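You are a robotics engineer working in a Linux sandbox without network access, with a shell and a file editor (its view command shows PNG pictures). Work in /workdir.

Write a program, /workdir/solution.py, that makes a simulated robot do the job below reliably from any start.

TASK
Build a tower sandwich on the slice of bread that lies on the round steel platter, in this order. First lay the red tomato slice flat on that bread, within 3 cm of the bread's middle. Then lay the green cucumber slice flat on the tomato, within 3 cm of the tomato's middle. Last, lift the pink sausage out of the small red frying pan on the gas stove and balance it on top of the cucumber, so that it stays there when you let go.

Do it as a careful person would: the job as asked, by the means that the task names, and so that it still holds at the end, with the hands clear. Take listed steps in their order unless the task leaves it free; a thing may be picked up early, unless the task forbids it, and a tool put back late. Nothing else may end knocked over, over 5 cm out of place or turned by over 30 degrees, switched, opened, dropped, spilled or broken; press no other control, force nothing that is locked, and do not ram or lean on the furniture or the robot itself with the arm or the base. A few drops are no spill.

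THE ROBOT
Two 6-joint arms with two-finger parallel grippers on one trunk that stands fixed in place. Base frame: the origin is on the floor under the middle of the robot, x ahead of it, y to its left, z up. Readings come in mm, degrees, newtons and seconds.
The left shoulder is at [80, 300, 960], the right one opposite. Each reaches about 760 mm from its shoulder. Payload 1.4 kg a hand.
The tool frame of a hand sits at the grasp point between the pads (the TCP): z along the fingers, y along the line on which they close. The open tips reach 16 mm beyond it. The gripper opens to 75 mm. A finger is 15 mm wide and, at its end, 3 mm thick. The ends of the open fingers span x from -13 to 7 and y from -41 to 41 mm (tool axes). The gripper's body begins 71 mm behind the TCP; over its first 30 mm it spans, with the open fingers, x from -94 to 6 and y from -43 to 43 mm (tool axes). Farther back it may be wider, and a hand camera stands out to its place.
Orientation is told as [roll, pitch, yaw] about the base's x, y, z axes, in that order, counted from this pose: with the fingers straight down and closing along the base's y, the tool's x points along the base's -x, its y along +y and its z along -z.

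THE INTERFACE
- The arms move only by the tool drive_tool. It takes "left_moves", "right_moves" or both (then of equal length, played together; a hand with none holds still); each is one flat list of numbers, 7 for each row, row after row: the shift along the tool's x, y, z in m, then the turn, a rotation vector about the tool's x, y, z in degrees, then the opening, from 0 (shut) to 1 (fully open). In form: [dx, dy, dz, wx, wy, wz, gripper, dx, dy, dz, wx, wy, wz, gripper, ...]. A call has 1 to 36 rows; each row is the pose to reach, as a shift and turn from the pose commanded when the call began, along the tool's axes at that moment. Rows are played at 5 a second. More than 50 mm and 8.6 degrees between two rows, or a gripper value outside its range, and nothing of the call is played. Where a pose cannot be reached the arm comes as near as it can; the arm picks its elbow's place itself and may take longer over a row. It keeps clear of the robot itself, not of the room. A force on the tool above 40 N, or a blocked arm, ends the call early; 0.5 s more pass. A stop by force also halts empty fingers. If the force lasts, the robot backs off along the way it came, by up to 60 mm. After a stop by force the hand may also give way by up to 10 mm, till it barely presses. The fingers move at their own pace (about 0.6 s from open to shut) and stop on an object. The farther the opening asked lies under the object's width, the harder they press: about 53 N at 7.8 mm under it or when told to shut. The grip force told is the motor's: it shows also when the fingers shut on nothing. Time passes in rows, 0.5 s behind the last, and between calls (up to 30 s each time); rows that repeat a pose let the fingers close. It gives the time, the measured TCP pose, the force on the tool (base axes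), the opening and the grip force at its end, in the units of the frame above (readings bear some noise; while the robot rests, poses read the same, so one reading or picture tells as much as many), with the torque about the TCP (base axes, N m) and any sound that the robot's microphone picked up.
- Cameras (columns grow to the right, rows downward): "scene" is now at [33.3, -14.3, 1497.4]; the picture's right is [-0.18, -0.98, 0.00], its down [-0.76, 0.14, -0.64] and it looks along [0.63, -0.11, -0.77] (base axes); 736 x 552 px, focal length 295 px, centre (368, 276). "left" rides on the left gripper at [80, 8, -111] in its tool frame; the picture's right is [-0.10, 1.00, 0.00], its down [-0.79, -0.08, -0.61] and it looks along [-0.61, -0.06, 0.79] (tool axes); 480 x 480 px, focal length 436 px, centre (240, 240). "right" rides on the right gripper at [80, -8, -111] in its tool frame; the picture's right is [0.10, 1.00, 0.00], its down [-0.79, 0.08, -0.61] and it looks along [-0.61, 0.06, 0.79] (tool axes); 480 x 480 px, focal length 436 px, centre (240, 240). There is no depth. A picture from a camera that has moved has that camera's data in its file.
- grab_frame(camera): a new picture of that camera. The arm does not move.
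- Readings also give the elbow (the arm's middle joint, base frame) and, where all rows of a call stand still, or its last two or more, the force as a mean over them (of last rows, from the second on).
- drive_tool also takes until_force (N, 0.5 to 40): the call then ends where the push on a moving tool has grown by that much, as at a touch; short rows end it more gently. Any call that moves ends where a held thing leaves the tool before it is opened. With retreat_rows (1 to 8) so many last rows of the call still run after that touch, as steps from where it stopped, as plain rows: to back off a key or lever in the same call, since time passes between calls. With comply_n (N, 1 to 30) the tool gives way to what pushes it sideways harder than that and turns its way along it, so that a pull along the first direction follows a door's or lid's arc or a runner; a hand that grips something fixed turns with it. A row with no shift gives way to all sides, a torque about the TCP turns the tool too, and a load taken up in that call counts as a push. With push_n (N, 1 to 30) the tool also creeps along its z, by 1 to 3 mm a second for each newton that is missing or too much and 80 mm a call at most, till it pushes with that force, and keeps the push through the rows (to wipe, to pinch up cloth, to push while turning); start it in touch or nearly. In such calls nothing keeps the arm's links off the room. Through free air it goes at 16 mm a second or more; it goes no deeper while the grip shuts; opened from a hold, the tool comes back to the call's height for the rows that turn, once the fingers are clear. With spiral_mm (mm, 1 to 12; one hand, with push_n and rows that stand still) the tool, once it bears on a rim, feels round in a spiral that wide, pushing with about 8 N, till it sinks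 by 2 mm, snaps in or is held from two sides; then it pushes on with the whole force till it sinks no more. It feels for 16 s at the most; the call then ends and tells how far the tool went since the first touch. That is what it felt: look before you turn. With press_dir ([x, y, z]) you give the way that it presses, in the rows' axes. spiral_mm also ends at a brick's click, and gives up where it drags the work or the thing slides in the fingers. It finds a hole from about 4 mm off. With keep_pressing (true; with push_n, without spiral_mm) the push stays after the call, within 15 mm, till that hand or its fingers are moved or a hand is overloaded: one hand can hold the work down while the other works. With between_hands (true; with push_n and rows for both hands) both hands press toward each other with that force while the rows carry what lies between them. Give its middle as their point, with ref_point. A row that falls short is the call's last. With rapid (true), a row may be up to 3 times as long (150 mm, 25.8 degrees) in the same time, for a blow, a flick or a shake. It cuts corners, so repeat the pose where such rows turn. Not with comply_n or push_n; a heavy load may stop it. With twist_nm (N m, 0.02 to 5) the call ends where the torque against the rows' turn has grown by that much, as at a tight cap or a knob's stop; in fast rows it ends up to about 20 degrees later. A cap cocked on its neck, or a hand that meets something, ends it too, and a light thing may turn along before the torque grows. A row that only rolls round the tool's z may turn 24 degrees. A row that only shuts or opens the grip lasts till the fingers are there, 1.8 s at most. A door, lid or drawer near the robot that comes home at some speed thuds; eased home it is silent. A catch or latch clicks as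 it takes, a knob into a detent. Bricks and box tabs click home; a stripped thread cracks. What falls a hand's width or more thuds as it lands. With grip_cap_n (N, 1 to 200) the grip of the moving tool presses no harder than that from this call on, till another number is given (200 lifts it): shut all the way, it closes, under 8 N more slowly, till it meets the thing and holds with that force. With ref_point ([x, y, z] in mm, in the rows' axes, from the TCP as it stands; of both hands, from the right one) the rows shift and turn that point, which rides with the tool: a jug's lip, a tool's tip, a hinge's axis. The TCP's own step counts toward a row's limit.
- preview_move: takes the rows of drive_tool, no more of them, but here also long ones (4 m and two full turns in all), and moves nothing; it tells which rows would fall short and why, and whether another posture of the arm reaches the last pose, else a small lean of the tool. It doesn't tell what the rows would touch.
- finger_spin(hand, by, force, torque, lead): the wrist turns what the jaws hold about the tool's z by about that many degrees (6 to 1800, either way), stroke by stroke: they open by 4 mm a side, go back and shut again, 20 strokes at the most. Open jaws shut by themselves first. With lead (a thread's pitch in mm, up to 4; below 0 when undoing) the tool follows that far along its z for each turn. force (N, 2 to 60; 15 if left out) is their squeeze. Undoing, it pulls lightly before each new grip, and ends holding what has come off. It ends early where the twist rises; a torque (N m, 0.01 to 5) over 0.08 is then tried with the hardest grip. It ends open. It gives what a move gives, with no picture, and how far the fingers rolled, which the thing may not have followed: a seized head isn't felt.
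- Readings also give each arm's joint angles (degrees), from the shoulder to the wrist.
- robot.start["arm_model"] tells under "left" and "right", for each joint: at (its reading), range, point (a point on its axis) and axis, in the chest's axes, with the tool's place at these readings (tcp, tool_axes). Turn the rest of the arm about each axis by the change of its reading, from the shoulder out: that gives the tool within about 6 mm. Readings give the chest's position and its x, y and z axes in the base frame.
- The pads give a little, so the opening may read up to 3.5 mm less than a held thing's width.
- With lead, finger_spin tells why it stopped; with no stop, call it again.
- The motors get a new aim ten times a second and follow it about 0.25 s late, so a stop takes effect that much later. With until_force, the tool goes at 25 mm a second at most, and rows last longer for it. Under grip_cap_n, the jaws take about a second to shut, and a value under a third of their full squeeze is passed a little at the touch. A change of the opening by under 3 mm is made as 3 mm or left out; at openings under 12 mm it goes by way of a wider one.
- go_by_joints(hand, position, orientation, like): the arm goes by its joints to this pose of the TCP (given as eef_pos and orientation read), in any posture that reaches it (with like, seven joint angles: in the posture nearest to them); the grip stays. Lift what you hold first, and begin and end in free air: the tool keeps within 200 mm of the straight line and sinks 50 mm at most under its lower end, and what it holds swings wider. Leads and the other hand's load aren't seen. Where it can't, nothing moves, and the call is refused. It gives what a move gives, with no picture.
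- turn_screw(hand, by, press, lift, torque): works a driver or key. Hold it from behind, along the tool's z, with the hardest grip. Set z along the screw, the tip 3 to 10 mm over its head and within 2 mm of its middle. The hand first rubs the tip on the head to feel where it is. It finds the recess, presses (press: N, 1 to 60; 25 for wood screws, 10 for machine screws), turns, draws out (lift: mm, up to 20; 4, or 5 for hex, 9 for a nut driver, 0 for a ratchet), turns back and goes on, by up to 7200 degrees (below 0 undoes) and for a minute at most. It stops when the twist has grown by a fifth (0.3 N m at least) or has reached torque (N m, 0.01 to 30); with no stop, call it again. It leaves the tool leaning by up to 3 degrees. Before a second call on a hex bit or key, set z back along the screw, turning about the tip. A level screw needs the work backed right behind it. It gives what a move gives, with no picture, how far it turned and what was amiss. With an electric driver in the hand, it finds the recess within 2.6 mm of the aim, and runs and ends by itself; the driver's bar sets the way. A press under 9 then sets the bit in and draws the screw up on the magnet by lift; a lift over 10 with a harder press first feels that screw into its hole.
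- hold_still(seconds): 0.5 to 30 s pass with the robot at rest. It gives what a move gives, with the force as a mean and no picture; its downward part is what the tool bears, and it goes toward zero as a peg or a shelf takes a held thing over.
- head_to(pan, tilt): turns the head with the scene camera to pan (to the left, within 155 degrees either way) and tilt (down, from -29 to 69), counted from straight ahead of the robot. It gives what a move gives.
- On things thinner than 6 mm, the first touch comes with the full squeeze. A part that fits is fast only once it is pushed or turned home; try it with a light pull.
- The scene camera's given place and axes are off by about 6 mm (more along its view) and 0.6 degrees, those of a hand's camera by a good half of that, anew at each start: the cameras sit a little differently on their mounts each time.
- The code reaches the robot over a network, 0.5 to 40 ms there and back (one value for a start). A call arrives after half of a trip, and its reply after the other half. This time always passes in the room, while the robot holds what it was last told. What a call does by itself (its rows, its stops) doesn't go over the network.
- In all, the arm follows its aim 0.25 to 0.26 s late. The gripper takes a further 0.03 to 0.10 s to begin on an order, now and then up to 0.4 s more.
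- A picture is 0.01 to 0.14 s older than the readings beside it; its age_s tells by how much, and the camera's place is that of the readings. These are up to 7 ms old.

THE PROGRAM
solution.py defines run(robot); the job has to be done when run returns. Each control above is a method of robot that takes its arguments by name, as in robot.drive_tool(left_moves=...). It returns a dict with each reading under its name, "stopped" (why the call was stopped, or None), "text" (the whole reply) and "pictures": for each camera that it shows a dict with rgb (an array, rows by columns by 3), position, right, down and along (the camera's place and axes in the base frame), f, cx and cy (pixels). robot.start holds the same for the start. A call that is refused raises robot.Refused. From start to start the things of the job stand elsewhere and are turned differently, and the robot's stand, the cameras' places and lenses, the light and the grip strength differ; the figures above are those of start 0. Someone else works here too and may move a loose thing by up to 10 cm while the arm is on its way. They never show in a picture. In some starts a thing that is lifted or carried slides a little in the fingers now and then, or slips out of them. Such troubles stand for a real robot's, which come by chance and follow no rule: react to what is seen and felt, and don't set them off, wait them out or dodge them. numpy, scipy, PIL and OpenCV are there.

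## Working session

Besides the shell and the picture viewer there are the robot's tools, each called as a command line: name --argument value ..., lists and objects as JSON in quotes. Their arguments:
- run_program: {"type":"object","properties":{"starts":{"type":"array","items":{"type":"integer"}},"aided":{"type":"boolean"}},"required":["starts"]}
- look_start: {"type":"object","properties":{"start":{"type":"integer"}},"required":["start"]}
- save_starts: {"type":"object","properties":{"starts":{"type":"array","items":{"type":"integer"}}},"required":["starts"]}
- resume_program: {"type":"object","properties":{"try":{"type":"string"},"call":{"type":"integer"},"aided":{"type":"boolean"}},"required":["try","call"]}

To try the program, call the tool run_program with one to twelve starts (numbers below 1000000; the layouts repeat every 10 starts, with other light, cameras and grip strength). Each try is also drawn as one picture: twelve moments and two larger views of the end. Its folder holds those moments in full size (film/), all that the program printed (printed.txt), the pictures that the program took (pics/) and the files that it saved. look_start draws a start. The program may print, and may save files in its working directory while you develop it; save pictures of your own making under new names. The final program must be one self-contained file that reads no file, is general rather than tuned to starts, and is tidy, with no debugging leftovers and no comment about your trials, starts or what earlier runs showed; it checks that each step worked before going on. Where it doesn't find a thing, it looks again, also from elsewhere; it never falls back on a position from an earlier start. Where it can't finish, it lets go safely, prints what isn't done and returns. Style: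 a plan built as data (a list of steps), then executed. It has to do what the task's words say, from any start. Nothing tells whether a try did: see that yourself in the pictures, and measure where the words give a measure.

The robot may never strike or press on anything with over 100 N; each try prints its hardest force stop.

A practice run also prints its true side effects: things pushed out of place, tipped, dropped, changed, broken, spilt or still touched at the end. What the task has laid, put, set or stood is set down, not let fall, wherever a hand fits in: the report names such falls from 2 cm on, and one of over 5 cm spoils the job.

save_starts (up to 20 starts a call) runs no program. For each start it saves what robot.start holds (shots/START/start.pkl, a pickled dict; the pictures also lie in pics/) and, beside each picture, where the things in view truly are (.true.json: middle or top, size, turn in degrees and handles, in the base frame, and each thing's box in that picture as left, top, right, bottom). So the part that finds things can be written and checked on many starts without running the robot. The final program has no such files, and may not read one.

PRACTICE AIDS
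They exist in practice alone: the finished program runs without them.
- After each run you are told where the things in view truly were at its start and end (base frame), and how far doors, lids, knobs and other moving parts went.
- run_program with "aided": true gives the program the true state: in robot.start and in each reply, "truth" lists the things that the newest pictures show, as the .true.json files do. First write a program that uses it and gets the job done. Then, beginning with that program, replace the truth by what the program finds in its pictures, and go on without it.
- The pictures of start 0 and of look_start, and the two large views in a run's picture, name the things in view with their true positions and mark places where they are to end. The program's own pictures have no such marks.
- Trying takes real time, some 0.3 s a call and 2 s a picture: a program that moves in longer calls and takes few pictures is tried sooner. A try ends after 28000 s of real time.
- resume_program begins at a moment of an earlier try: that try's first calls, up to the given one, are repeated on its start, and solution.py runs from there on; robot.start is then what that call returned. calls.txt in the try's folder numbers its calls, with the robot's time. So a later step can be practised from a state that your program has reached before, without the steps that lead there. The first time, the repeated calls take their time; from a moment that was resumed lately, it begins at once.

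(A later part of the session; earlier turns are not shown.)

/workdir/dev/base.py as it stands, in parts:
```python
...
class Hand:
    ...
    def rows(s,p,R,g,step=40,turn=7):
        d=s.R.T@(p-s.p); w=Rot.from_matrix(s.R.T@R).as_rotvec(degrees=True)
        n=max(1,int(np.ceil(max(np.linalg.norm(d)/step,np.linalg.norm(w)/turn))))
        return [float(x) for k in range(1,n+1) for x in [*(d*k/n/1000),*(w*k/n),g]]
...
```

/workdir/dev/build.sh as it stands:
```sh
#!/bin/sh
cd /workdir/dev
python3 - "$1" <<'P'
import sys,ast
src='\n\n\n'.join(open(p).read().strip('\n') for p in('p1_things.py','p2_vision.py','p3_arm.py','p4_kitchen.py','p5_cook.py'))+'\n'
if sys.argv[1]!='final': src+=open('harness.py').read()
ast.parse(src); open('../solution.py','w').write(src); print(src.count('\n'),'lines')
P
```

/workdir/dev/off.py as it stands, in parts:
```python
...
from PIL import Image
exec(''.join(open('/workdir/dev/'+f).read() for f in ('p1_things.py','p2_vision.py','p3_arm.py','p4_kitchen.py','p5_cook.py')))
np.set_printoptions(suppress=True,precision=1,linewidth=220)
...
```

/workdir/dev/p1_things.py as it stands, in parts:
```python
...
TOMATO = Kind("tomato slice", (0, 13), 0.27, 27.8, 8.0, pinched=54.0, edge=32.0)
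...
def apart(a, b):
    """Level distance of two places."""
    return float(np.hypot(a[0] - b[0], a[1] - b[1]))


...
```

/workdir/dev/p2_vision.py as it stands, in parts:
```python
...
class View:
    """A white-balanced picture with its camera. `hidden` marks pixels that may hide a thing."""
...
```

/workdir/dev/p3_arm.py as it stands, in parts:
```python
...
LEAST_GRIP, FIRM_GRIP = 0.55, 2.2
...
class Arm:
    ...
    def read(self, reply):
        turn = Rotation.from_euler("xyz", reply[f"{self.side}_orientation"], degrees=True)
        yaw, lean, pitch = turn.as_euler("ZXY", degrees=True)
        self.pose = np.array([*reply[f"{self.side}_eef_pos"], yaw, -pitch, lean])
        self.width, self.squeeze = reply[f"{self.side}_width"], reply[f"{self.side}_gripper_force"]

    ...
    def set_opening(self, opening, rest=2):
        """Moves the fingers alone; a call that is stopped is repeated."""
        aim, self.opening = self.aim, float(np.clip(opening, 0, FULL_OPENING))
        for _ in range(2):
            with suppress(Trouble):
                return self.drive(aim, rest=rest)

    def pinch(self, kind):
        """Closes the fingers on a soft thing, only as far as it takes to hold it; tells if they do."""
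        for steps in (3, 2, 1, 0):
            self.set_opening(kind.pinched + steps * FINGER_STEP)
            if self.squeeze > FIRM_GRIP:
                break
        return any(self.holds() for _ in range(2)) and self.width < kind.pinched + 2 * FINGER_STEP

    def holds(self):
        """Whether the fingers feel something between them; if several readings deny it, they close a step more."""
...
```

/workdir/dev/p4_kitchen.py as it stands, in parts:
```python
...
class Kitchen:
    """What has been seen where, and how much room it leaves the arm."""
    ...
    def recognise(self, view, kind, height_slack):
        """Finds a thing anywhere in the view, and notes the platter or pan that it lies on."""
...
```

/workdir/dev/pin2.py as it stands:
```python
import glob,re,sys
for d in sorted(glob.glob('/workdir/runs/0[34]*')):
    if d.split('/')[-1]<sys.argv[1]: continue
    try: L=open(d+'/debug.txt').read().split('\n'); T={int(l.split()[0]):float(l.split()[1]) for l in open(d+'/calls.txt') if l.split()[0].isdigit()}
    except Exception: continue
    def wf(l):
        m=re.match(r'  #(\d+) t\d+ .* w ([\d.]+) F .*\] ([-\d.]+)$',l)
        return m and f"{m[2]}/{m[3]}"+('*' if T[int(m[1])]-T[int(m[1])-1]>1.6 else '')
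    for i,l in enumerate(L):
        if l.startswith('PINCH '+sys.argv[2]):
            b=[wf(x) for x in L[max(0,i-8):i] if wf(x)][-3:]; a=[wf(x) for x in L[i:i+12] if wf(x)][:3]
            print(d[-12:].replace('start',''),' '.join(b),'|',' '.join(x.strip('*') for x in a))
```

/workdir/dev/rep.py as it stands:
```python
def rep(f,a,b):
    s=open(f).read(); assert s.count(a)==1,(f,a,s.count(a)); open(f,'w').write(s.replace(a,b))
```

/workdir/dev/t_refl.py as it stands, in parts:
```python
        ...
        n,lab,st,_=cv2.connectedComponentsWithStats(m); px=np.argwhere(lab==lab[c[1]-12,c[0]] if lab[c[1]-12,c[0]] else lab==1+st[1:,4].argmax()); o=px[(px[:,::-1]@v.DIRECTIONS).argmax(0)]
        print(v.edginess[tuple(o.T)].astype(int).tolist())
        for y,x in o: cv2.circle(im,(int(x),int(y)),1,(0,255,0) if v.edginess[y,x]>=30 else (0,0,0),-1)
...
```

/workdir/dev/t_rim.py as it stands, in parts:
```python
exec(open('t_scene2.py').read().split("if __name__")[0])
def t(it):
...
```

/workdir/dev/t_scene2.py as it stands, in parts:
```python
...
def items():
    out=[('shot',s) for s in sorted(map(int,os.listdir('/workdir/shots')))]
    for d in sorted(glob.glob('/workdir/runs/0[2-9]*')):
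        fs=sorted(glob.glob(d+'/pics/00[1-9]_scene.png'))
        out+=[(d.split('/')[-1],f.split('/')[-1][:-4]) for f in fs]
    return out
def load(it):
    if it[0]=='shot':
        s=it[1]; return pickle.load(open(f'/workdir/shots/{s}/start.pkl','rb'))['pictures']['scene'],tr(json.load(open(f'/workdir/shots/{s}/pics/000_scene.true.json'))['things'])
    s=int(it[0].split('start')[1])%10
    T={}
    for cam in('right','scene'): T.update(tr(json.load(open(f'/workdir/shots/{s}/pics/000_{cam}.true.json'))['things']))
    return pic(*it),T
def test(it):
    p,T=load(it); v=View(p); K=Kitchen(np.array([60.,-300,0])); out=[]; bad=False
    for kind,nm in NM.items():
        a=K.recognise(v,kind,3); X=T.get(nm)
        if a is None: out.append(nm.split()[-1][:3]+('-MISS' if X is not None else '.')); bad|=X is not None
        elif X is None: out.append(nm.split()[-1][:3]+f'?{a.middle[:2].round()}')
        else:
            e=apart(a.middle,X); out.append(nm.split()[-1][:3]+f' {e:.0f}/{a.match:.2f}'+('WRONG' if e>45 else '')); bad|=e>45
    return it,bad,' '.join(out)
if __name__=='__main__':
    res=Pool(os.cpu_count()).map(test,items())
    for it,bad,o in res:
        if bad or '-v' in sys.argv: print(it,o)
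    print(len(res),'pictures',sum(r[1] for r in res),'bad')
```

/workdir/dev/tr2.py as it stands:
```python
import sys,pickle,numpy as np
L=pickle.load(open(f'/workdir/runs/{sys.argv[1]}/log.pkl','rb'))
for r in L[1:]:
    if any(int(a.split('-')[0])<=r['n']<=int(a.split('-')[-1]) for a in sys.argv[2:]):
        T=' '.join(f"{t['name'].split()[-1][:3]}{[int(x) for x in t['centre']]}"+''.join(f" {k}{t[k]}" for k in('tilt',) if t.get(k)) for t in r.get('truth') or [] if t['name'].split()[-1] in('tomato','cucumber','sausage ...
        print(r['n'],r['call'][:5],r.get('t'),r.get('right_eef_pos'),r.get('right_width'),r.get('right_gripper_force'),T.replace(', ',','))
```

```bash
cd /workdir/dev; python - <<'P'
from rep import rep
rep('p3_arm.py','''            if self.squeeze > FIRM_GRIP:
                break
''','''            if self.squeeze > FIRM_GRIP:
                break
        # Fingers that overshoot come back with the next call, so only that one tells how they hold.
        self.set_opening(self.opening)
''')
s=open('t_scene2.py').read()
s=s[:s.index('def test(it)')]+'''
def test(it):
    p,T=load(it); v=View(p); X=T.get('slice of tomato'); out=[]
    for e in (0.,32.):
        object.__setattr__(TOMATO,'edge',e)
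        a=Kitchen(np.array([60.,-300,0])).recognise(v,TOMATO,3)
        out.append(None if a is None else (round(apart(a.middle,X)) if X is not None else -1,round(float(a.match),2)))
    return it,out
if __name__=='__main__':
    res=Pool(2).map(test,items())
    for it,(a,b) in res:
        if (a is None)!=(b is None) or a and abs(a[0]-b[0])>3: print(it,a,b)
    print(len(res))
'''
open('t_scene3.py','w').write(s)
P
cat off.py | head -8; time python t_scene3.py
```

```text
import os; os.environ["OMP_NUM_THREADS"]=os.environ["OPENBLAS_NUM_THREADS"]="1"
import pickle,json,time,sys,glob
from PIL import Image
exec(''.join(open('/workdir/dev/'+f).read() for f in ('p1_things.py','p2_vision.py','p3_arm.py','p4_kitchen.py','p5_cook.py')))
np.set_printoptions(suppress=True,precision=1,linewidth=220)
class R: pass
def pic(run,name):
    f=f'/workdir/runs/{run}/pics/{name}'
('shot', 369) (308, 0.72) None
230
real	0m35.465s
user	1m6.834s
sys	0m1.361s
```

```bash
cd /workdir/dev; rm -f p1_prev.txt p2_prev.txt; ./build.sh
```

```text
1379 lines
```

run_program --starts '[481,497,501,511,521,505,514,510]' --aided true

```text
start 481: the program ran to its end; ended at 259 s after 177 calls; force stops 0; side effects: none; picture: runs/047_start481/film.png
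truly, at the start (base frame, mm): slice of tomato middle [452.0, -552.0, 804.0], turned 112.0 degrees; slice of bread middle [468.0, -27.0, 824.0]; slice of cucumber middle [420.0, -220.0, 817.0], turned 180.0 degrees; sausage middle [738.0, -348.0, 903.0]; chopping board middle [463.0, -88.0, 807.0], turned 180.0 degrees; steel platter middle [468.0, -25.0, 825.0], turned 180.0 degrees; right press dial middle [611.0, -115.0, 864.0], turned to 0.0 degrees (shut 0.0, open 240.0); left press dial middle [611.0, 150.0, 864.0], turned to 0.0 degrees (shut 0.0, open 240.0); red frying pan middle [651.0, -320.0, 920.0], turned 174.0 degrees; drip tray middle [629.0, 46.0, 915.0], turned 180.0 degrees; cartridge lever middle [605.0, -507.0, 828.0], slid to 30.0 (shut 0.0, open 30.0)
truly, at the end (base frame, mm): slice of tomato middle [469.0, -27.0, 834.0], turned -121.0 degrees; slice of bread middle [468.0, -27.0, 824.0]; slice of cucumber middle [469.0, -28.0, 841.0], turned 172.0 degrees; sausage middle [467.0, -23.0, 855.0]; jug lid middle [452.0, -680.0, 980.0], turned 180.0 degrees; drink jug middle [452.0, -680.0, 883.0], turned 180.0 degrees
truly, parts that move: right press dial turns from 0 (shut) to 240 (open) degrees: 0 at the start, 0 to 0 on the way, 0 at the end; left press dial turns from 0 (shut) to 240 (open) degrees: 0 at the start, 0 to 0 on the way, 0 at the end; cartridge lever slides from 0 (shut) to 30 (open) mm: 30 at the start, 30 to 30 on the way, 30 at the end; left press lid turns from 0 (shut) to 42 (open) degrees: 17.5 at the start, 17.5 to 17.5 on the way, 17.5 at the end; stove knob turns from 0 (shut) to 150 (open) degrees: 0 at the start, 0 to 0 on the way, 0 at the end; griddle dial turns from 0 (shut) to 240 (open) degrees: 0 at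 the start, 0 to 0 on the way, 0 at the end; cartridge cover turns from 0 (shut) to 92 (open) degrees: -0 at the start, -0 to -0 on the way, -0 at the end; right press lid turns from 0 (shut) to 42 (open) degrees: 20.5 at the start, 20.5 to 20.5 on the way, 20.5 at the end
The tomato slice lies on the bread.
The cucumber slice lies on the tomato slice.
The sausage lies on the cucumber slice.

start 497: the program ran to its end; ended at 225 s after 155 calls; force stops 0; side effects: none; picture: runs/047_start497/film.png
truly, at the start (base frame, mm): slice of tomato middle [473.0, -439.0, 804.0], turned 19.0 degrees; slice of bread middle [418.0, 23.0, 824.0]; slice of cucumber middle [370.0, -170.0, 817.0], turned 180.0 degrees; sausage middle [688.0, -298.0, 903.0]; jug lid middle [402.0, -630.0, 980.0], turned 180.0 degrees; steel platter middle [418.0, 25.0, 825.0], turned 180.0 degrees; chopping board middle [413.0, -38.0, 807.0], turned 180.0 degrees; drink jug middle [402.0, -630.0, 883.0], turned 180.0 degrees; drip tray middle [579.0, 96.0, 915.0], turned 180.0 degrees; right press dial middle [561.0, -65.0, 864.0], turned to 0.0 degrees (shut 0.0, open 240.0); stove knob middle [554.0, -525.0, 846.0], turned to 0.0 degrees (shut 0.0, open 150.0); cartridge lever middle [555.0, -457.0, 828.0], slid to 30.0 (shut 0.0, open 30.0); griddle dial middle [503.0, -745.0, 925.0], turned to 0.0 degrees (shut 0.0, open 240.0); milk pan middle [535.0, -710.0, 1077.0], turned -176.0 degrees; slice of bread middle [668.0, 163.0, 1004.0]; steel dish middle [407.0, -805.0, 825.0], turned -160.0 degrees
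truly, at the end (base frame, mm): slice of tomato middle [418.0, 22.0, 834.0], turned 60.0 degrees; slice of bread middle [418.0, 24.0, 824.0]; slice of cucumber middle [412.0, 17.0, 841.0], turned -168.0 degrees; sausage middle [412.0, 21.0, 855.0]; jug lid middle [402.0, -630.0, 980.0], turned 180.0 degrees; drink jug middle [402.0, -630.0, 883.0], turned 180.0 degrees
truly, parts that move: right press dial turns from 0 (shut) to 240 (open) degrees: 0 at the start, 0 to 0 on the way, 0 at the end; stove knob turns from 0 (shut) to 150 (open) degrees: 0 at the start, 0 to 0 on the way, 0 at the end; cartridge lever slides from 0 (shut) to 30 (open) mm: 30 at the start, 30 to 30 on the way, 30 at the end; griddle dial turns from 0 (shut) to 240 (open) degrees: 0 at the start, 0 to 0 on the way, 0 at the end; left press dial turns from 0 (shut) to 240 (open) degrees: 0 at the start, 0 to 0 on the way, 0 at the end; left press lid turns from 0 (shut) to 42 (open) degrees: 17.5 at the start, 17.5 to 17.5 on the way, 17.5 at the end; cartridge cover turns from 0 (shut) to 92 (open) degrees: -0 at the start, -0 to -0 on the way, -0 at the end; right press lid turns from 0 (shut) to 42 (open) degrees: 20.5 at the start, 20.5 to 20.5 on the way, 20.5 at the end
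The tomato slice lies on the bread.
The cucumber slice lies on the tomato slice.
The sausage lies on the cucumber slice.

start 501: the program ran to its end; ended at 221 s after 162 calls; force stops 0; side effects: none; picture: runs/047_start501/film.png
truly, at the start (base frame, mm): slice of tomato middle [452.0, -552.0, 804.0], turned 112.0 degrees; slice of bread middle [468.0, -27.0, 824.0]; slice of cucumber middle [420.0, -220.0, 817.0], turned 180.0 degrees; sausage middle [738.0, -348.0, 903.0]; chopping board middle [463.0, -88.0, 807.0], turned 180.0 degrees; steel platter middle [468.0, -25.0, 825.0], turned 180.0 degrees; right press dial middle [611.0, -115.0, 864.0], turned to 0.0 degrees (shut 0.0, open 240.0); left press dial middle [611.0, 150.0, 864.0], turned to 0.0 degrees (shut 0.0, open 240.0); drip tray middle [629.0, 46.0, 915.0], turned 180.0 degrees; red frying pan middle [651.0, -320.0, 920.0], turned 174.0 degrees
truly, at the end (base frame, mm): slice of tomato middle [471.0, -25.0, 834.0], turned -136.0 degrees; slice of bread middle [468.0, -27.0, 824.0]; slice of cucumber middle [466.0, -26.0, 841.0], turned 175.0 degrees; sausage middle [464.0, -22.0, 855.0]; jug lid middle [452.0, -680.0, 980.0], turned 180.0 degrees; drink jug middle [452.0, -680.0, 883.0], turned 180.0 degrees
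truly, parts that move: right press dial turns from 0 (shut) to 240 (open) degrees: 0 at the start, 0 to 0 on the way, 0 at the end; left press dial turns from 0 (shut) to 240 (open) degrees: 0 at the start, 0 to 0 on the way, 0 at the end; left press lid turns from 0 (shut) to 42 (open) degrees: 17.5 at the start, 17.5 to 17.5 on the way, 17.5 at the end; stove knob turns from 0 (shut) to 150 (open) degrees: 0 at the start, 0 to 0 on the way, 0 at the end; cartridge lever slides from 0 (shut) to 30 (open) mm: 30 at the start, 30 to 30 on the way, 30 at the end; griddle dial turns from 0 (shut) to 240 (open) degrees: 0 at the start, 0 to 0 on the way, 0 at the end; cartridge cover turns from 0 (shut) to 92 (open) degrees: -0 at the start, -0 to -0 on the way, -0 at the end; right press lid turns from 0 (shut) to 42 (open) degrees: 20.5 at the start, 20.5 to 20.5 on the way, 20.5 at the end
The tomato slice lies on the bread.
The cucumber slice lies on the tomato slice.
The sausage lies on the cucumber slice.

start 511: the program ran to its end; ended at 274 s after 202 calls; force stops 0; side effects: none; picture: runs/047_start511/film.png
truly, at the start (base frame, mm): slice of tomato middle [452.0, -552.0, 804.0], turned 112.0 degrees; slice of bread middle [468.0, -27.0, 824.0]; slice of cucumber middle [420.0, -220.0, 817.0], turned 180.0 degrees; sausage middle [738.0, -348.0, 903.0]; steel platter middle [468.0, -25.0, 825.0], turned 180.0 degrees; chopping board middle [463.0, -88.0, 807.0], turned 180.0 degrees; drip tray middle [629.0, 46.0, 915.0], turned 180.0 degrees; right press dial middle [611.0, -115.0, 864.0], turned to 0.0 degrees (shut 0.0, open 240.0); left press dial middle [611.0, 150.0, 864.0], turned to 0.0 degrees (shut 0.0, open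 240.0); red frying pan middle [651.0, -320.0, 920.0], turned 174.0 degrees
truly, at the end (base frame, mm): slice of tomato middle [468.0, -26.0, 834.0], turned -131.0 degrees; slice of bread middle [468.0, -27.0, 824.0]; slice of cucumber middle [465.0, -27.0, 841.0], turned 174.0 degrees; sausage middle [466.0, -25.0, 854.0]; jug lid middle [452.0, -680.0, 980.0], turned 180.0 degrees; drink jug middle [452.0, -680.0, 883.0], turned 180.0 degrees
truly, parts that move: right press dial turns from 0 (shut) to 240 (open) degrees: 0 at the start, 0 to 0 on the way, 0 at the end; left press dial turns from 0 (shut) to 240 (open) degrees: 0 at the start, 0 to 0 on the way, 0 at the end; left press lid turns from 0 (shut) to 42 (open) degrees: 17.5 at the start, 17.5 to 17.5 on the way, 17.5 at the end; stove knob turns from 0 (shut) to 150 (open) degrees: 0 at the start, 0 to 0 on the way, 0 at the end; cartridge lever slides from 0 (shut) to 30 (open) mm: 30 at the start, 30 to 30 on the way, 30 at the end; griddle dial turns from 0 (shut) to 240 (open) degrees: 0 at the start, 0 to 0 on the way, 0 at the end; cartridge cover turns from 0 (shut) to 92 (open) degrees: -0 at the start, -0 to -0 on the way, -0 at the end; right press lid turns from 0 (shut) to 42 (open) degrees: 20.5 at the start, 20.5 to 20.5 on the way, 20.5 at the end
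Trouble with the tomato slice: the tomato slice slipped out of the hand.
The tomato slice lies on the bread.
The cucumber slice lies on the tomato slice.
The sausage lies on the cucumber slice.

start 521: the program ran to its end; ended at 216 s after 157 calls; force stops 0; side effects: none; picture: runs/047_start521/film.png
truly, at the start (base frame, mm): slice of tomato middle [452.0, -552.0, 804.0], turned 112.0 degrees; slice of bread middle [468.0, -27.0, 824.0]; slice of cucumber middle [420.0, -220.0, 817.0], turned 180.0 degrees; sausage middle [738.0, -348.0, 903.0]; steel platter middle [468.0, -25.0, 825.0], turned 180.0 degrees; chopping board middle [463.0, -88.0, 807.0], turned 180.0 degrees; drip tray middle [629.0, 46.0, 915.0], turned 180.0 degrees; right press dial middle [611.0, -115.0, 864.0], turned to 0.0 degrees (shut 0.0, open 240.0); red frying pan middle [651.0, -320.0, 920.0], turned 174.0 degrees
truly, at the end (base frame, mm): slice of tomato middle [470.0, -27.0, 834.0], turned -140.0 degrees; slice of bread middle [468.0, -26.0, 824.0]; slice of cucumber middle [469.0, -29.0, 841.0], turned 170.0 degrees; sausage middle [466.0, -25.0, 855.0]; jug lid middle [452.0, -680.0, 980.0], turned 180.0 degrees; drink jug middle [452.0, -680.0, 883.0], turned 180.0 degrees
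truly, parts that move: right press dial turns from 0 (shut) to 240 (open) degrees: 0 at the start, 0 to 0 on the way, 0 at the end; left press dial turns from 0 (shut) to 240 (open) degrees: 0 at the start, 0 to 0 on the way, 0 at the end; left press lid turns from 0 (shut) to 42 (open) degrees: 17.5 at the start, 17.5 to 17.5 on the way, 17.5 at the end; stove knob turns from 0 (shut) to 150 (open) degrees: 0 at the start, 0 to 0 on the way, 0 at the end; cartridge lever slides from 0 (shut) to 30 (open) mm: 30 at the start, 30 to 30 on the way, 30 at the end; griddle dial turns from 0 (shut) to 240 (open) degrees: 0 at the start, 0 to 0 on the way, 0 at the end; cartridge cover turns from 0 (shut) to 92 (open) degrees: -0 at the start, -0 to -0 on the way, -0 at the end; right press lid turns from 0 (shut) to 42 (open) degrees: 20.5 at the start, 20.5 to 20.5 on the way, 20.5 at the end
The tomato slice lies on the bread.
The cucumber slice lies on the tomato slice.
The sausage lies on the cucumber slice.

start 505: the program ran to its end; ended at 248 s after 163 calls; force stops 0; side effects: none; picture: runs/047_start505/film.png
truly, at the start (base frame, mm): slice of tomato middle [412.0, -505.0, 804.0], turned -79.0 degrees; slice of bread middle [468.0, -27.0, 824.0]; slice of cucumber middle [420.0, -220.0, 817.0], turned 180.0 degrees; sausage middle [738.0, -348.0, 903.0]; steel platter middle [468.0, -25.0, 825.0], turned 180.0 degrees; jug lid middle [452.0, -680.0, 980.0], turned 180.0 degrees; chopping board middle [463.0, -88.0, 807.0], turned 180.0 degrees; drink jug middle [452.0, -680.0, 883.0], turned 180.0 degrees; drip tray middle [629.0, 46.0, 915.0], turned 180.0 degrees; left press dial middle [611.0, 150.0, 864.0], turned to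 0.0 degrees (shut 0.0, open 240.0); right press dial middle [611.0, -115.0, 864.0], turned to 0.0 degrees (shut 0.0, open 240.0); stove knob middle [604.0, -575.0, 846.0], turned to 0.0 degrees (shut 0.0, open 150.0); cartridge lever middle [605.0, -507.0, 828.0], slid to 30.0 (shut 0.0, open 30.0)
truly, at the end (base frame, mm): slice of tomato middle [471.0, -29.0, 834.0], turned -5.0 degrees; slice of bread middle [468.0, -27.0, 824.0]; slice of cucumber middle [476.0, -25.0, 841.0], turned 178.0 degrees; sausage middle [472.0, -28.0, 855.0]; jug lid middle [452.0, -680.0, 980.0], turned 180.0 degrees; drink jug middle [452.0, -680.0, 883.0], turned 180.0 degrees
truly, parts that move: left press dial turns from 0 (shut) to 240 (open) degrees: 0 at the start, 0 to 0 on the way, 0 at the end; right press dial turns from 0 (shut) to 240 (open) degrees: 0 at the start, 0 to 0 on the way, 0 at the end; stove knob turns from 0 (shut) to 150 (open) degrees: 0 at the start, 0 to 0 on the way, 0 at the end; cartridge lever slides from 0 (shut) to 30 (open) mm: 30 at the start, 30 to 30 on the way, 30 at the end; left press lid turns from 0 (shut) to 42 (open) degrees: 17.5 at the start, 17.5 to 17.5 on the way, 17.5 at the end; right press lid turns from 0 (shut) to 42 (open) degrees: 20.5 at the start, 20.5 to 20.5 on the way, 20.5 at the end; cartridge cover turns from 0 (shut) to 92 (open) degrees: -0 at the start, -0 to -0 on the way, -0 at the end
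The tomato slice lies on the bread.
The cucumber slice lies on the tomato slice.
The sausage lies on the cucumber slice.

start 514: the program ran to its end; ended at 230 s after 161 calls; force stops 0; side effects: none; picture: runs/047_start514/film.png
truly, at the start (base frame, mm): slice of tomato middle [491.0, -456.0, 804.0], turned -46.0 degrees; slice of bread middle [468.0, 23.0, 824.0]; slice of cucumber middle [420.0, -170.0, 817.0], turned 180.0 degrees; steel platter middle [468.0, 25.0, 825.0], turned 180.0 degrees; chopping board middle [463.0, -38.0, 807.0], turned 180.0 degrees; right press dial middle [611.0, -65.0, 864.0], turned to 0.0 degrees (shut 0.0, open 240.0); drip tray middle [629.0, 96.0, 915.0], turned 180.0 degrees; red frying pan middle [651.0, -270.0, 920.0], turned 174.0 degrees
truly, at the end (base frame, mm): slice of tomato middle [467.0, 25.0, 834.0], turned 11.0 degrees; slice of bread middle [468.0, 23.0, 824.0]; slice of cucumber middle [457.0, 23.0, 841.0], turned -177.0 degrees; sausage middle [457.0, 28.0, 855.0]; jug lid middle [452.0, -630.0, 980.0], turned 180.0 degrees; drink jug middle [452.0, -630.0, 883.0], turned 180.0 degrees
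truly, parts that move: right press dial turns from 0 (shut) to 240 (open) degrees: 0 at the start, 0 to 0 on the way, 0 at the end; left press dial turns from 0 (shut) to 240 (open) degrees: 0 at the start, 0 to 0 on the way, 0 at the end; left press lid turns from 0 (shut) to 42 (open) degrees: 17.5 at the start, 17.5 to 17.5 on the way, 17.5 at the end; cartridge lever slides from 0 (shut) to 30 (open) mm: 30 at the start, 30 to 30 on the way, 30 at the end; stove knob turns from 0 (shut) to 150 (open) degrees: 0 at the start, 0 to 0 on the way, 0 at the end; cartridge cover turns from 0 (shut) to 92 (open) degrees: -0 at the start, -0 to -0 on the way, -0 at the end; griddle dial turns from 0 (shut) to 240 (open) degrees: 0 at the start, 0 to 0 on the way, 0 at the end; right press lid turns from 0 (shut) to 42 (open) degrees: 20.5 at the start, 20.5 to 20.5 on the way, 20.5 at the end
The tomato slice lies on the bread.
The cucumber slice lies on the tomato slice.
The sausage lies on the cucumber slice.

start 510: the program ran to its end; ended at 216 s after 156 calls; force stops 0; side effects: none; picture: runs/047_start510/film.png
truly, at the start (base frame, mm): slice of tomato middle [410.0, -439.0, 804.0], turned 165.0 degrees; slice of bread middle [468.0, -27.0, 824.0]; slice of cucumber middle [420.0, -220.0, 817.0], turned 180.0 degrees; sausage middle [738.0, -348.0, 903.0]; steel platter middle [468.0, -25.0, 825.0], turned 180.0 degrees; jug lid middle [452.0, -680.0, 980.0], turned 180.0 degrees; chopping board middle [463.0, -88.0, 807.0], turned 180.0 degrees; drink jug middle [452.0, -680.0, 883.0], turned 180.0 degrees; drip tray middle [629.0, 46.0, 915.0], turned 180.0 degrees; left press dial middle [611.0, 150.0, 864.0], turned to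 0.0 degrees (shut 0.0, open 240.0); right press dial middle [611.0, -115.0, 864.0], turned to 0.0 degrees (shut 0.0, open 240.0); stove knob middle [604.0, -575.0, 846.0], turned to 0.0 degrees (shut 0.0, open 150.0); cartridge lever middle [605.0, -507.0, 828.0], slid to 30.0 (shut 0.0, open 30.0)
truly, at the end (base frame, mm): slice of tomato middle [468.0, -25.0, 834.0], turned -141.0 degrees; slice of bread middle [468.0, -27.0, 824.0]; slice of cucumber middle [467.0, -25.0, 841.0], turned 170.0 degrees; sausage middle [464.0, -22.0, 855.0]; jug lid middle [452.0, -680.0, 980.0], turned 180.0 degrees; drink jug middle [452.0, -680.0, 883.0], turned 180.0 degrees
truly, parts that move: left press dial turns from 0 (shut) to 240 (open) degrees: 0 at the start, 0 to 0 on the way, 0 at the end; right press dial turns from 0 (shut) to 240 (open) degrees: 0 at the start, 0 to 0 on the way, 0 at the end; stove knob turns from 0 (shut) to 150 (open) degrees: 0 at the start, 0 to 0 on the way, 0 at the end; cartridge lever slides from 0 (shut) to 30 (open) mm: 30 at the start, 30 to 30 on the way, 30 at the end; left press lid turns from 0 (shut) to 42 (open) degrees: 17.5 at the start, 17.5 to 17.5 on the way, 17.5 at the end; right press lid turns from 0 (shut) to 42 (open) degrees: 20.5 at the start, 20.5 to 20.5 on the way, 20.5 at the end; cartridge cover turns from 0 (shut) to 92 (open) degrees: -0 at the start, -0 to -0 on the way, -0 at the end
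The tomato slice lies on the bread.
The cucumber slice lies on the tomato slice.
The sausage lies on the cucumber slice.
```

```bash
cd /workdir/dev; sed -n 1,75p ../runs/047_start511/debug.txt | grep -v "recognise [bcsj]" | sed -n '3,9p;20,58p' | cut -c1-150; python tr2.py 047_start511 24-40 | cut -c1-75; python pin2.py 047 tom
```

```text
recognise tomato slice [ 453.7 -557.2  811.1] y2 m1.00 err[ 1.7 -5.2  7.1]
PATH 32 zmax 1022.0
  #6 t20 at [  68.7 -532.5 1021.2  -87.9   -0.1   -0.2] lag [0.6 2.4 1.2] w 74.9 F [0.1, 2.1, -1.6] 0.0
VIEW [ 401.5 -523.1  897.8  -33.1   20.     0. ]
PATH 21 zmax 1021.0
  #7 t26 at [ 399.9 -521.1  900.   -33.1   19.8    0.2] lag [-1.6  2.   2.2] w 74.9 F [-1.6, 1.0, -0.1] 0.1
#8 pic right
  #14 t32 at [ 454.2 -541.3  827.9  -92.1   27.1    0.4] lag [2.9 1.2 6.1] w 74.9 F [0.8, 0.2, 0.8] 0.2
  #15 t33 at [ 453.7 -541.5  825.5  -92.1   27.1    0.5] lag [3.4 1.  6.7] w 74.9 F [1.5, 0.3, 1.9] 0.1
  #16 t34 at [ 454.  -541.6  822.9  -92.1   27.1    0.5] lag [4.5 0.8 7.1] w 74.9 F [-0.4, -0.1, 2.0] 0.1
  #17 t35 at [ 452.9 -541.4  819.8  -92.1   27.1    0.5] lag [3.7 0.9 7. ] w 74.9 F [0.5, 0.5, 1.4] 0.0
  #18 t35 at [ 452.9 -541.3  817.1  -92.1   27.2    0.5] lag [3.9 1.  7.3] w 74.9 F [3.3, -0.6, 2.3] 0.1
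  #19 t36 at [ 452.8 -541.3  816.7  -92.1   27.2    0.5] lag [3.9 1.  9.9] w 74.9 F [1.4, -0.2, 5.3] 0.0
  #20 t37 at [ 452.9 -541.3  816.7  -92.1   27.2    0.5] lag [ 4.1  1.  12.9] w 74.9 F [0.4, 1.0, 5.5] 0.1
  #21 t38 at [ 452.9 -541.3  816.6  -92.    27.2    0.5] lag [ 4.2  1.  15.8] w 74.9 F [2.4, 0.2, 6.6] 0.2
  #22 t38 at [ 452.8 -541.   816.3  -91.9   27.2    0.5] lag [ 4.2  1.3 18.5] w 74.9 F [3.4, -1.2, 8.6] 0.0
  #23 t39 at [ 452.8 -541.3  817.3  -91.9   27.2    0.5] lag [4.1 1.  7.2] w 74.9 F [1.2, 1.2, 1.5] 0.1
DOWN [ 452.8 -541.3  817.3  -91.9   27.2    0.5] off [ 0.4  0.  -0.9] press 1.0 tip 799.5 {'tom': [452.0, -552.0, 804.0]}
  #24 t40 at [ 452.8 -541.2  817.1  -91.9   27.2    0.5] lag [4.1 1.1 7. ] w 74.9 F [1.6, 0.8, 2.6] 0.1
  #25 t41 at [ 452.4 -541.2  816.9  -92.    27.4    0.3] lag [3.7 1.1 6.8] w 63.8 F [0.8, -0.3, 1.5] 0.1
  #26 t42 at [ 451.3 -541.2  816.4  -91.8   27.4    0.2] lag [2.6 1.1 6.3] w 60.0 F [3.7, -0.3, 2.7] 0.1
  #27 t43 at [ 450.9 -541.3  816.4  -91.9   27.4    0.1] lag [2.2 1.  6.3] w 57.0 F [1.3, 0.7, 2.3] 0.3
  #28 t44 at [ 453.  -542.6  816.4  -91.8   27.7    0.6] lag [ 4.3 -0.3  6.3] w 54.3 F [1.5, -0.1, 2.5] 0.6
  #29 t46 at [ 452.9 -542.5  816.4  -91.8   27.7    0.6] lag [ 4.2 -0.2  6.3] w 54.3 F [1.6, -0.5, 2.5] 0.3
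  #30 t47 at [ 452.9 -542.5  816.4  -91.8   27.7    0.6] lag [ 4.2 -0.2  6.3] w 54.3 F [1.0, 0.1, 2.1] 0.0
  #31 t48 at [ 452.9 -542.5  816.4  -91.8   27.7    0.6] lag [ 4.2 -0.2  6.3] w 54.3 F [1.7, -0.9, 3.0] 0.4
  #32 t49 at [ 452.9 -542.5  816.4  -91.8   27.7    0.6] lag [ 4.2 -0.2  6.3] w 54.3 F [1.7, -0.2, 2.1] 0.4
  #33 t51 at [ 452.2 -542.9  816.6  -92.    27.7    0.5] lag [ 3.5 -0.6  6.5] w 50.9 F [1.1, -0.1, 1.5] 0.1
  #34 t52 at [ 452.3 -542.8  816.4  -92.    27.7    0.5] lag [ 3.6 -0.5  6.3] w 51.3 F [-0.8, -0.4, 2.3] 1.3
PINCH tom True 51.3 1.3 moved [ 0. -8.  0.]
  #35 t54 at [ 445.7 -532.7  844.2  -91.9   26.6   -1.4] lag [-3.7 -0.2 -7.9] w 50.9 F [1.0, -0.9, -1.1] 0.1
  #36 t55 at [ 445.8 -532.7  844.4  -91.9   26.6   -1.4] lag [-3.6 -0.2 -7.7] w 50.9 F [0.5, -0.9, -2.2] 0.1
  #37 t56 at [ 445.8 -532.7  844.5  -91.9   26.6   -1.4] lag [-3.6 -0.2 -7.6] w 50.9 F [-0.3, 0.1, -3.1] 0.0
  #38 t57 at [ 445.9 -532.7  844.6  -91.9   26.6   -1.4] lag [-3.5 -0.2 -7.5] w 50.9 F [-0.8, -0.6, -2.1] 0.1
  #39 t58 at [ 446.5 -532.   844.8  -91.8   26.7   -1.4] lag [-2.9  0.5 -7.3] w 47.9 F [1.3, -0.9, -1.8] 0.1
  #40 t59 at [ 446.5 -531.9  844.9  -91.8   26.8   -1.3] lag [-2.9  0.6 -7.2] w 47.9 F [0.5, -1.8, -2.2] 0.1
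  #41 t60 at [ 446.6 -531.9  845.   -91.8   26.8   -1.3] lag [-2.8  0.6 -7.1] w 47.9 F [0.7, -1.2, -1.9] 0.1
  #42 t62 at [ 446.7 -531.9  845.1  -91.8   26.8   -1.3] lag [-2.7  0.6 -7. ] w 47.9 F [1.5, -1.2, -1.9] 0.0
  #43 t63 at [ 446.7 -531.9  845.2  -91.8   26.8   -1.3] lag [-2.7  0.6 -6.9] w 47.9 F [0.6, -0.8, -1.8] 0.0
  #44 t64 at [ 446.5 -532.1  845.8  -92.1   26.7   -1.3] lag [-2.9  0.4 -6.3] w 44.1 F [0.6, 0.7, -2.2] 0.0
  #45 t65 at [ 446.4 -532.4  845.9  -92.1   26.7   -1.3] lag [-3.   0.1 -6.2] w 61.9 F [1.2, -0.5, -2.0] 0.1
  #46 t66 at [ 446.3 -526.9  873.4  -92.    26.5   -1.4] lag [-3.6 -0.6 -8.7] w 61.9 F [3.7, -2.3, -2.9] 0.0
PATH 18 zmax 1020.0
  #47 t71 at [ 263.4 -420.4 1016.6  -30.8   -0.6   -0.1] lag [ 0.9 -1.4 -3.4] w 61.9 F [0.6, -1.5, -0.7] 0.1
  #48 t73 at [  68.4 -532.8 1019.1  -87.9    0.1   -0.2] lag [ 0.3  2.1 -0.9] w 61.9 F [0.5, 1.6, -1.8] 0.0
#50 pic scene
24 drive 39.6 [452.8, -541.2, 817.1] 74.9 0.1 tom[452,-552,804] bre[468,-27
25 drive 41.0 [452.4, -541.2, 816.9] 63.8 0.1 tom[452,-552,804] bre[468,-27
26 drive 42.1 [451.3, -541.2, 816.4] 60.0 0.1 tom[452,-552,804] bre[468,-27
27 drive 43.2 [450.9, -541.3, 816.4] 57.0 0.3 tom[450,-552,804] bre[468,-27
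28 drive 44.5 [453.0, -542.6, 816.4] 54.3 0.6 tom[452,-558,804] bre[468,-27
29 drive 45.6 [452.9, -542.5, 816.4] 54.3 0.3 tom[453,-558,804] bre[468,-27
30 drive 46.7 [452.9, -542.5, 816.4] 54.3 0.0 tom[453,-558,804] bre[468,-27
31 drive 47.8 [452.9, -542.5, 816.4] 54.3 0.4 tom[453,-558,804] bre[468,-27
32 drive 48.9 [452.9, -542.5, 816.4] 54.3 0.4 tom[453,-558,804] bre[468,-27
33 drive 50.8 [452.2, -542.9, 816.6] 50.9 0.1 tom[451,-559,804] bre[468,-27
34 drive 51.9 [452.3, -542.8, 816.4] 51.3 1.3 tom[452,-560,804] tilt1 bre[4
35 drive 53.8 [445.7, -532.7, 844.2] 50.9 0.1 tom[445,-562,804] bre[468,-27
36 drive 54.9 [445.8, -532.7, 844.4] 50.9 0.1 tom[445,-562,804] bre[468,-27
37 drive 56.0 [445.8, -532.7, 844.5] 50.9 0.0 tom[445,-562,804] bre[468,-27
38 drive 57.2 [445.9, -532.7, 844.6] 50.9 0.1 tom[445,-562,804] bre[468,-27
39 drive 58.3 [446.5, -532.0, 844.8] 47.9 0.1 tom[445,-562,804] bre[468,-27
40 drive 59.4 [446.5, -531.9, 844.9] 47.9 0.1 tom[445,-562,804] bre[468,-27
047_481 53.2/1.1 53.2/1.1 53.2/1.4 | 53.2/1.5 53.2/1.1 53.2/1.5
047_497 57.0/0.3 54.4/0.6* 53.6/1.0* | 53.6/1.4 53.6/0.8 53.6/2.0
047_501 57.0/0.3 53.2/0.8 53.2/1.1 | 53.2/1.2 53.2/1.1 53.2/1.6
047_505 53.8/1.3 53.8/1.3 53.8/1.5 | 53.8/1.4 53.8/0.9 53.8/0.5
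047_510 56.8/0.2 53.0/1.1 53.0/1.5 | 53.0/1.5 53.0/1.0 53.0/1.5
047_511 54.3/0.4 50.9/0.1* 51.3/1.3 | 50.9/0.1 50.9/0.1 50.9/0.0
047_511 57.0/0.2 52.4/1.0 52.4/1.3 | 52.4/0.8 52.4/1.2 52.4/1.0
047_514 53.2/1.9 53.2/1.9 53.2/0.9 | 53.2/1.2 53.2/1.2 53.2/1.5
047_521 57.1/0.0 52.4/2.2 52.4/1.6 | 52.4/1.9 52.4/1.8 52.4/1.7
```

```bash
cd /workdir/dev; grep -v "^  #" ../runs/047_start511/debug.txt | grep "sight tom\|GRIP\|pic right" | head -12; cat > pin3.py <<'P'
import glob,re,sys,pickle,numpy as np
np.set_printoptions(suppress=True,precision=1)
def vec(s): return np.array([float(x) for x in s.split()])
K=sys.argv[2]; rows=[]
for d in sorted(glob.glob('/workdir/runs/0[345]*')):
    if d.split('/')[-1]<sys.argv[1]: continue
    try: L=open(d+'/debug.txt').read().split('\n')
    except Exception: continue
    for i,l in enumerate(L):
        if l.startswith('PINCH '+K) and 'nan' not in l:
            try:
                dn=[x for x in L[:i] if x.startswith('DOWN')][-1]; sg=[x for x in L[:i] if x.startswith('sight '+K)]
                pose=vec(re.match(r'DOWN \[(.*?)\]',dn)[1]); T=np.array(eval(dn[dn.index('{'):])[K]); y=np.radians(pose[3]); B=np.array([[np.cos(y),np.sin(y),0],[-np.sin(y),np.cos(y),0],[0,0,1]])
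                mv=B@vec(re.search(r'moved \[(.*?)\]',l)[1]); e=B@vec(re.search(r'err\[(.*?)\]',sg[-1])[1]); e0=B@vec(re.search(r'err\[(.*?)\]',sg[-2])[1])
                t=np.radians(pose[4]); ahead=(B@(T-pose[:3]))[0]-(16*np.sin(t)-7*np.cos(t)); tip=float(re.search(r'tip ([\d.]+)',dn)[1])
                if T[2]<820: rows.append((pose[4],f"{d[-12:].replace('start','')} tilt {pose[4]:.0f} ahead {ahead:.0f} err {e[0]:.0f},{e[2]:.0f} first {e0[0]:.0f},{e0[2]:.0f} tip {tip-T[2]+(4 if K=='tom' else 3):.0f} moved {mv[0]:.0f} {l.split()[2][0]} {l.split()[3]}"))
            except Exception as ex: pass
for _,r in sorted(rows): print(r)
P
python pin3.py 039 tom
```

```text
#8 pic right
sight tomato slice [ 442.  -545.6  803.9] y-11 m1.00 err[-10.    6.4  -0.1]
GRIP [ 442.2 -542.4  817.3  -92.7   27.     0. ]
#10 pic right
sight tomato slice [ 452.3 -544.6  804.7] y3 m1.00 err[0.3 7.4 0.7]
GRIP [ 452.4 -541.3  818.2  -91.9   27.     0. ]
#53 pic right
sight tomato slice [ 438.1 -554.1  800.7] y-19 m0.97 err[-6.9  7.9 -3.3]
GRIP [ 437.7 -550.   813.9  -83.9   33.     0. ]
#55 pic right
sight tomato slice [ 446.1 -560.3  800.6] y-6 m0.94 err[ 1.1  1.7 -3.4]
GRIP [ 445.7 -556.3  813.8  -84.    33.     0. ]
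046_483 tilt -0 ahead 3 err 4,-2 first 2,-2 tip 0 moved -1 T 54.0
039_413 tilt -0 ahead 8 err -2,5 first -2,5 tip 0 moved -1 T 54.1
045_473 tilt -0 ahead 3 err 5,4 first 4,5 tip 0 moved 0 T 53.2
043_432 tilt 0 ahead 10 err -3,8 first -2,5 tip 1 moved 1 T 53.2
039_412 tilt 0 ahead 11 err -5,14 first -6,14 tip 2 moved 3 T 53.2
039_428 tilt 0 ahead 8 err -1,7 first 3,9 tip -0 moved 0 T 53.7
046_492 tilt 0 ahead 8 err -2,7 first -0,5 tip 1 moved -1 T 53.2
043_438 tilt 1 ahead 10 err -1,6 first 6,7 tip -0 moved 0 T 52.5
043_448 tilt 1 ahead 4 err 2,6 first 9,7 tip -0 moved 0 T 52.5
044_462 tilt 1 ahead 9 err -3,9 first -3,8 tip 1 moved 2 T 52.5
045_478 tilt 1 ahead 8 err -1,12 first 4,13 tip 0 moved 0 T 53.3
046_488 tilt 1 ahead 12 err -5,13 first 1,14 tip -0 moved -0 T 53.2
044_468 tilt 1 ahead 9 err -2,4 first 5,4 tip -0 moved 0 T 53.4
039_418 tilt 1 ahead -2 err 8,2 first 16,3 tip -0 moved -0 T 53.2
043_439 tilt 1 ahead 5 err 2,-2 first 4,1 tip 2 moved -0 T 53.4
044_469 tilt 1 ahead 8 err -1,4 first -0,5 tip 2 moved -2 T 53.9
039_419 tilt 1 ahead 10 err -4,2 first -3,2 tip 2 moved -1 T 53.2
047_505 tilt 12 ahead -6 err 11,1 first 13,-0 tip 5 moved 3 T 53.8
044_462 tilt 12 ahead 0 err 4,2 first 5,3 tip 0 moved 0 T 52.5
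043_430 tilt 12 ahead 12 err -7,0 first -8,0 tip -2 moved 3 T 54.4
039_417 tilt 12 ahead 6 err -2,2 first -0,2 tip 1 moved 0 T 53.9
043_435 tilt 13 ahead 3 err 1,16 first 3,17 tip 6 moved 0 T 53.3
039_410 tilt 13 ahead 3 err 1,-7 first -1,-7 tip -1 moved 0 T 52.5
043_436 tilt 13 ahead 7 err -3,10 first -3,11 tip 2 moved 0 T 46.8
044_466 tilt 13 ahead 13 err -9,6 first -15,6 tip 2 moved -0 T 53.1
039_416 tilt 13 ahead 2 err 2,4 first 1,6 tip 2 moved 1 T 52.2
044_460 tilt 15 ahead 7 err -3,-2 first -4,-2 tip -2 moved -0 T 53.2
045_475 tilt 15 ahead 3 err 2,7 first 4,7 tip 6 moved -0 T 53.3
046_497 tilt 15 ahead 3 err 1,2 first 0,4 tip 2 moved 0 T 54.4
047_510 tilt 15 ahead 1 err 3,-6 first 1,-6 tip -2 moved -0 T 53.0
044_460 tilt 16 ahead 5 err -2,2 first -3,-4 tip -11 moved 1 T 53.0
039_425 tilt 18 ahead -7 err 10,7 first 13,2 tip 7 moved 0 T 54.1
039_407 tilt 18 ahead 3 err 1,1 first 1,3 tip 2 moved 3 T 50.6
039_424 tilt 18 ahead 1 err 2,6 first 3,6 tip 3 moved -0 T 53.4
039_425 tilt 19 ahead -7 err 11,7 first 11,4 tip 6 moved -0 T 53.4
043_434 tilt 19 ahead -0 err 4,7 first 5,7 tip 2 moved -0 T 53.5
044_464 tilt 22 ahead 8 err -4,10 first -3,12 tip 4 moved 1 T 52.9
046_486 tilt 22 ahead 3 err -1,3 first -2,4 tip 3 moved 0 T 53.3
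046_497 tilt 22 ahead 3 err -1,4 first -1,5 tip 2 moved -0 T 51.1
047_514 tilt 23 ahead 2 err 0,5 first 1,5 tip 4 moved -0 T 53.2
043_437 tilt 23 ahead -2 err 4,6 first 2,7 tip 2 moved -0 T 53.2
047_497 tilt 25 ahead 3 err -1,4 first -1,5 tip 2 moved -0 T 53.6
043_441 tilt 27 ahead 2 err -1,1 first -2,2 tip -1 moved 0 T 53.5
047_511 tilt 27 ahead 10 err -7,1 first -6,-0 tip -0 moved 8 T 51.3
039_411 tilt 27 ahead -1 err 2,-4 first -5,-5 tip -1 moved 0 T 53.8
044_460 tilt 28 ahead 2 err -0,-5 first -2,-3 tip 0 moved 0 F 47.8
047_481 tilt 30 ahead 8 err -6,2 first -5,0 tip -1 moved 1 T 53.2
047_501 tilt 30 ahead 11 err -9,-2 first -12,-1 tip -1 moved 2 T 53.2
043_431 tilt 31 ahead 6 err -6,-4 first -9,-7 tip -1 moved 2 T 54.2
043_451 tilt 31 ahead 9 err -7,-3 first -8,-3 tip -1 moved 2 T 52.4
047_521 tilt 31 ahead 0 err -1,-6 first -5,-5 tip -2 moved 0 T 52.4
045_471 tilt 34 ahead 4 err -3,2 first -6,4 tip -2 moved 1 T 52.6
047_511 tilt 34 ahead 2 err -2,-3 first -9,-3 tip -1 moved 1 T 52.4
046_481 tilt 34 ahead 11 err -10,2 first -8,0 tip -2 moved 25 F 47.2
045_475 tilt 37 ahead 6 err -5,14 first -3,14 tip 12 moved 3 T 53.8
046_481 tilt 43 ahead 10 err -10,6 first 2,3 tip 2 moved 15 F 47.2
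046_481 tilt 43 ahead 17 err -18,1 first -11,1 tip -3 moved 11 T 51.1
046_481 tilt 46 ahead 7 err -7,7 first -8,9 tip -2 moved 4 T 53.2
046_481 tilt 46 ahead 19 err -19,7 first -12,2 tip -1 moved 8 F 47.9
```

```bash
cd /workdir/dev; sed -i 's/v.edginess/v.contrast/g; s/>=30/>=32/; s/^        print(v.contrast.*$//' t_refl.py; python t_refl.py 047_start511 8 10 55; cp ../view/a.png /tmp/a1.png;  python t_refl.py 047_start501 8 10; cp ../view/a.png /tmp/a2.png; python t_refl.py 047_start481 10; python - <<'P'
from PIL import Image
S=Image.new('RGB',(1080,720)); S.paste(Image.open('/tmp/a1.png'),(0,0)); S.paste(Image.open('/tmp/a2.png'),(0,360)); S.paste(Image.open('/workdir/view/a.png'),(720,360)); S.save('/workdir/view/a.png')
P
```

```text
8 [-8.4  5.4 -2.2] 1.0
10 [0.4 7.1 0.4] 1.0
55 [ 1.3  0.9 -3.8] 0.94017094017094
8 [-9.1  8.9 -4.4] 1.0
10 [ 2.3  9.  -2.9] 1.0
10 [-0.4  5.5  2.2] 0.9629629629629629
```

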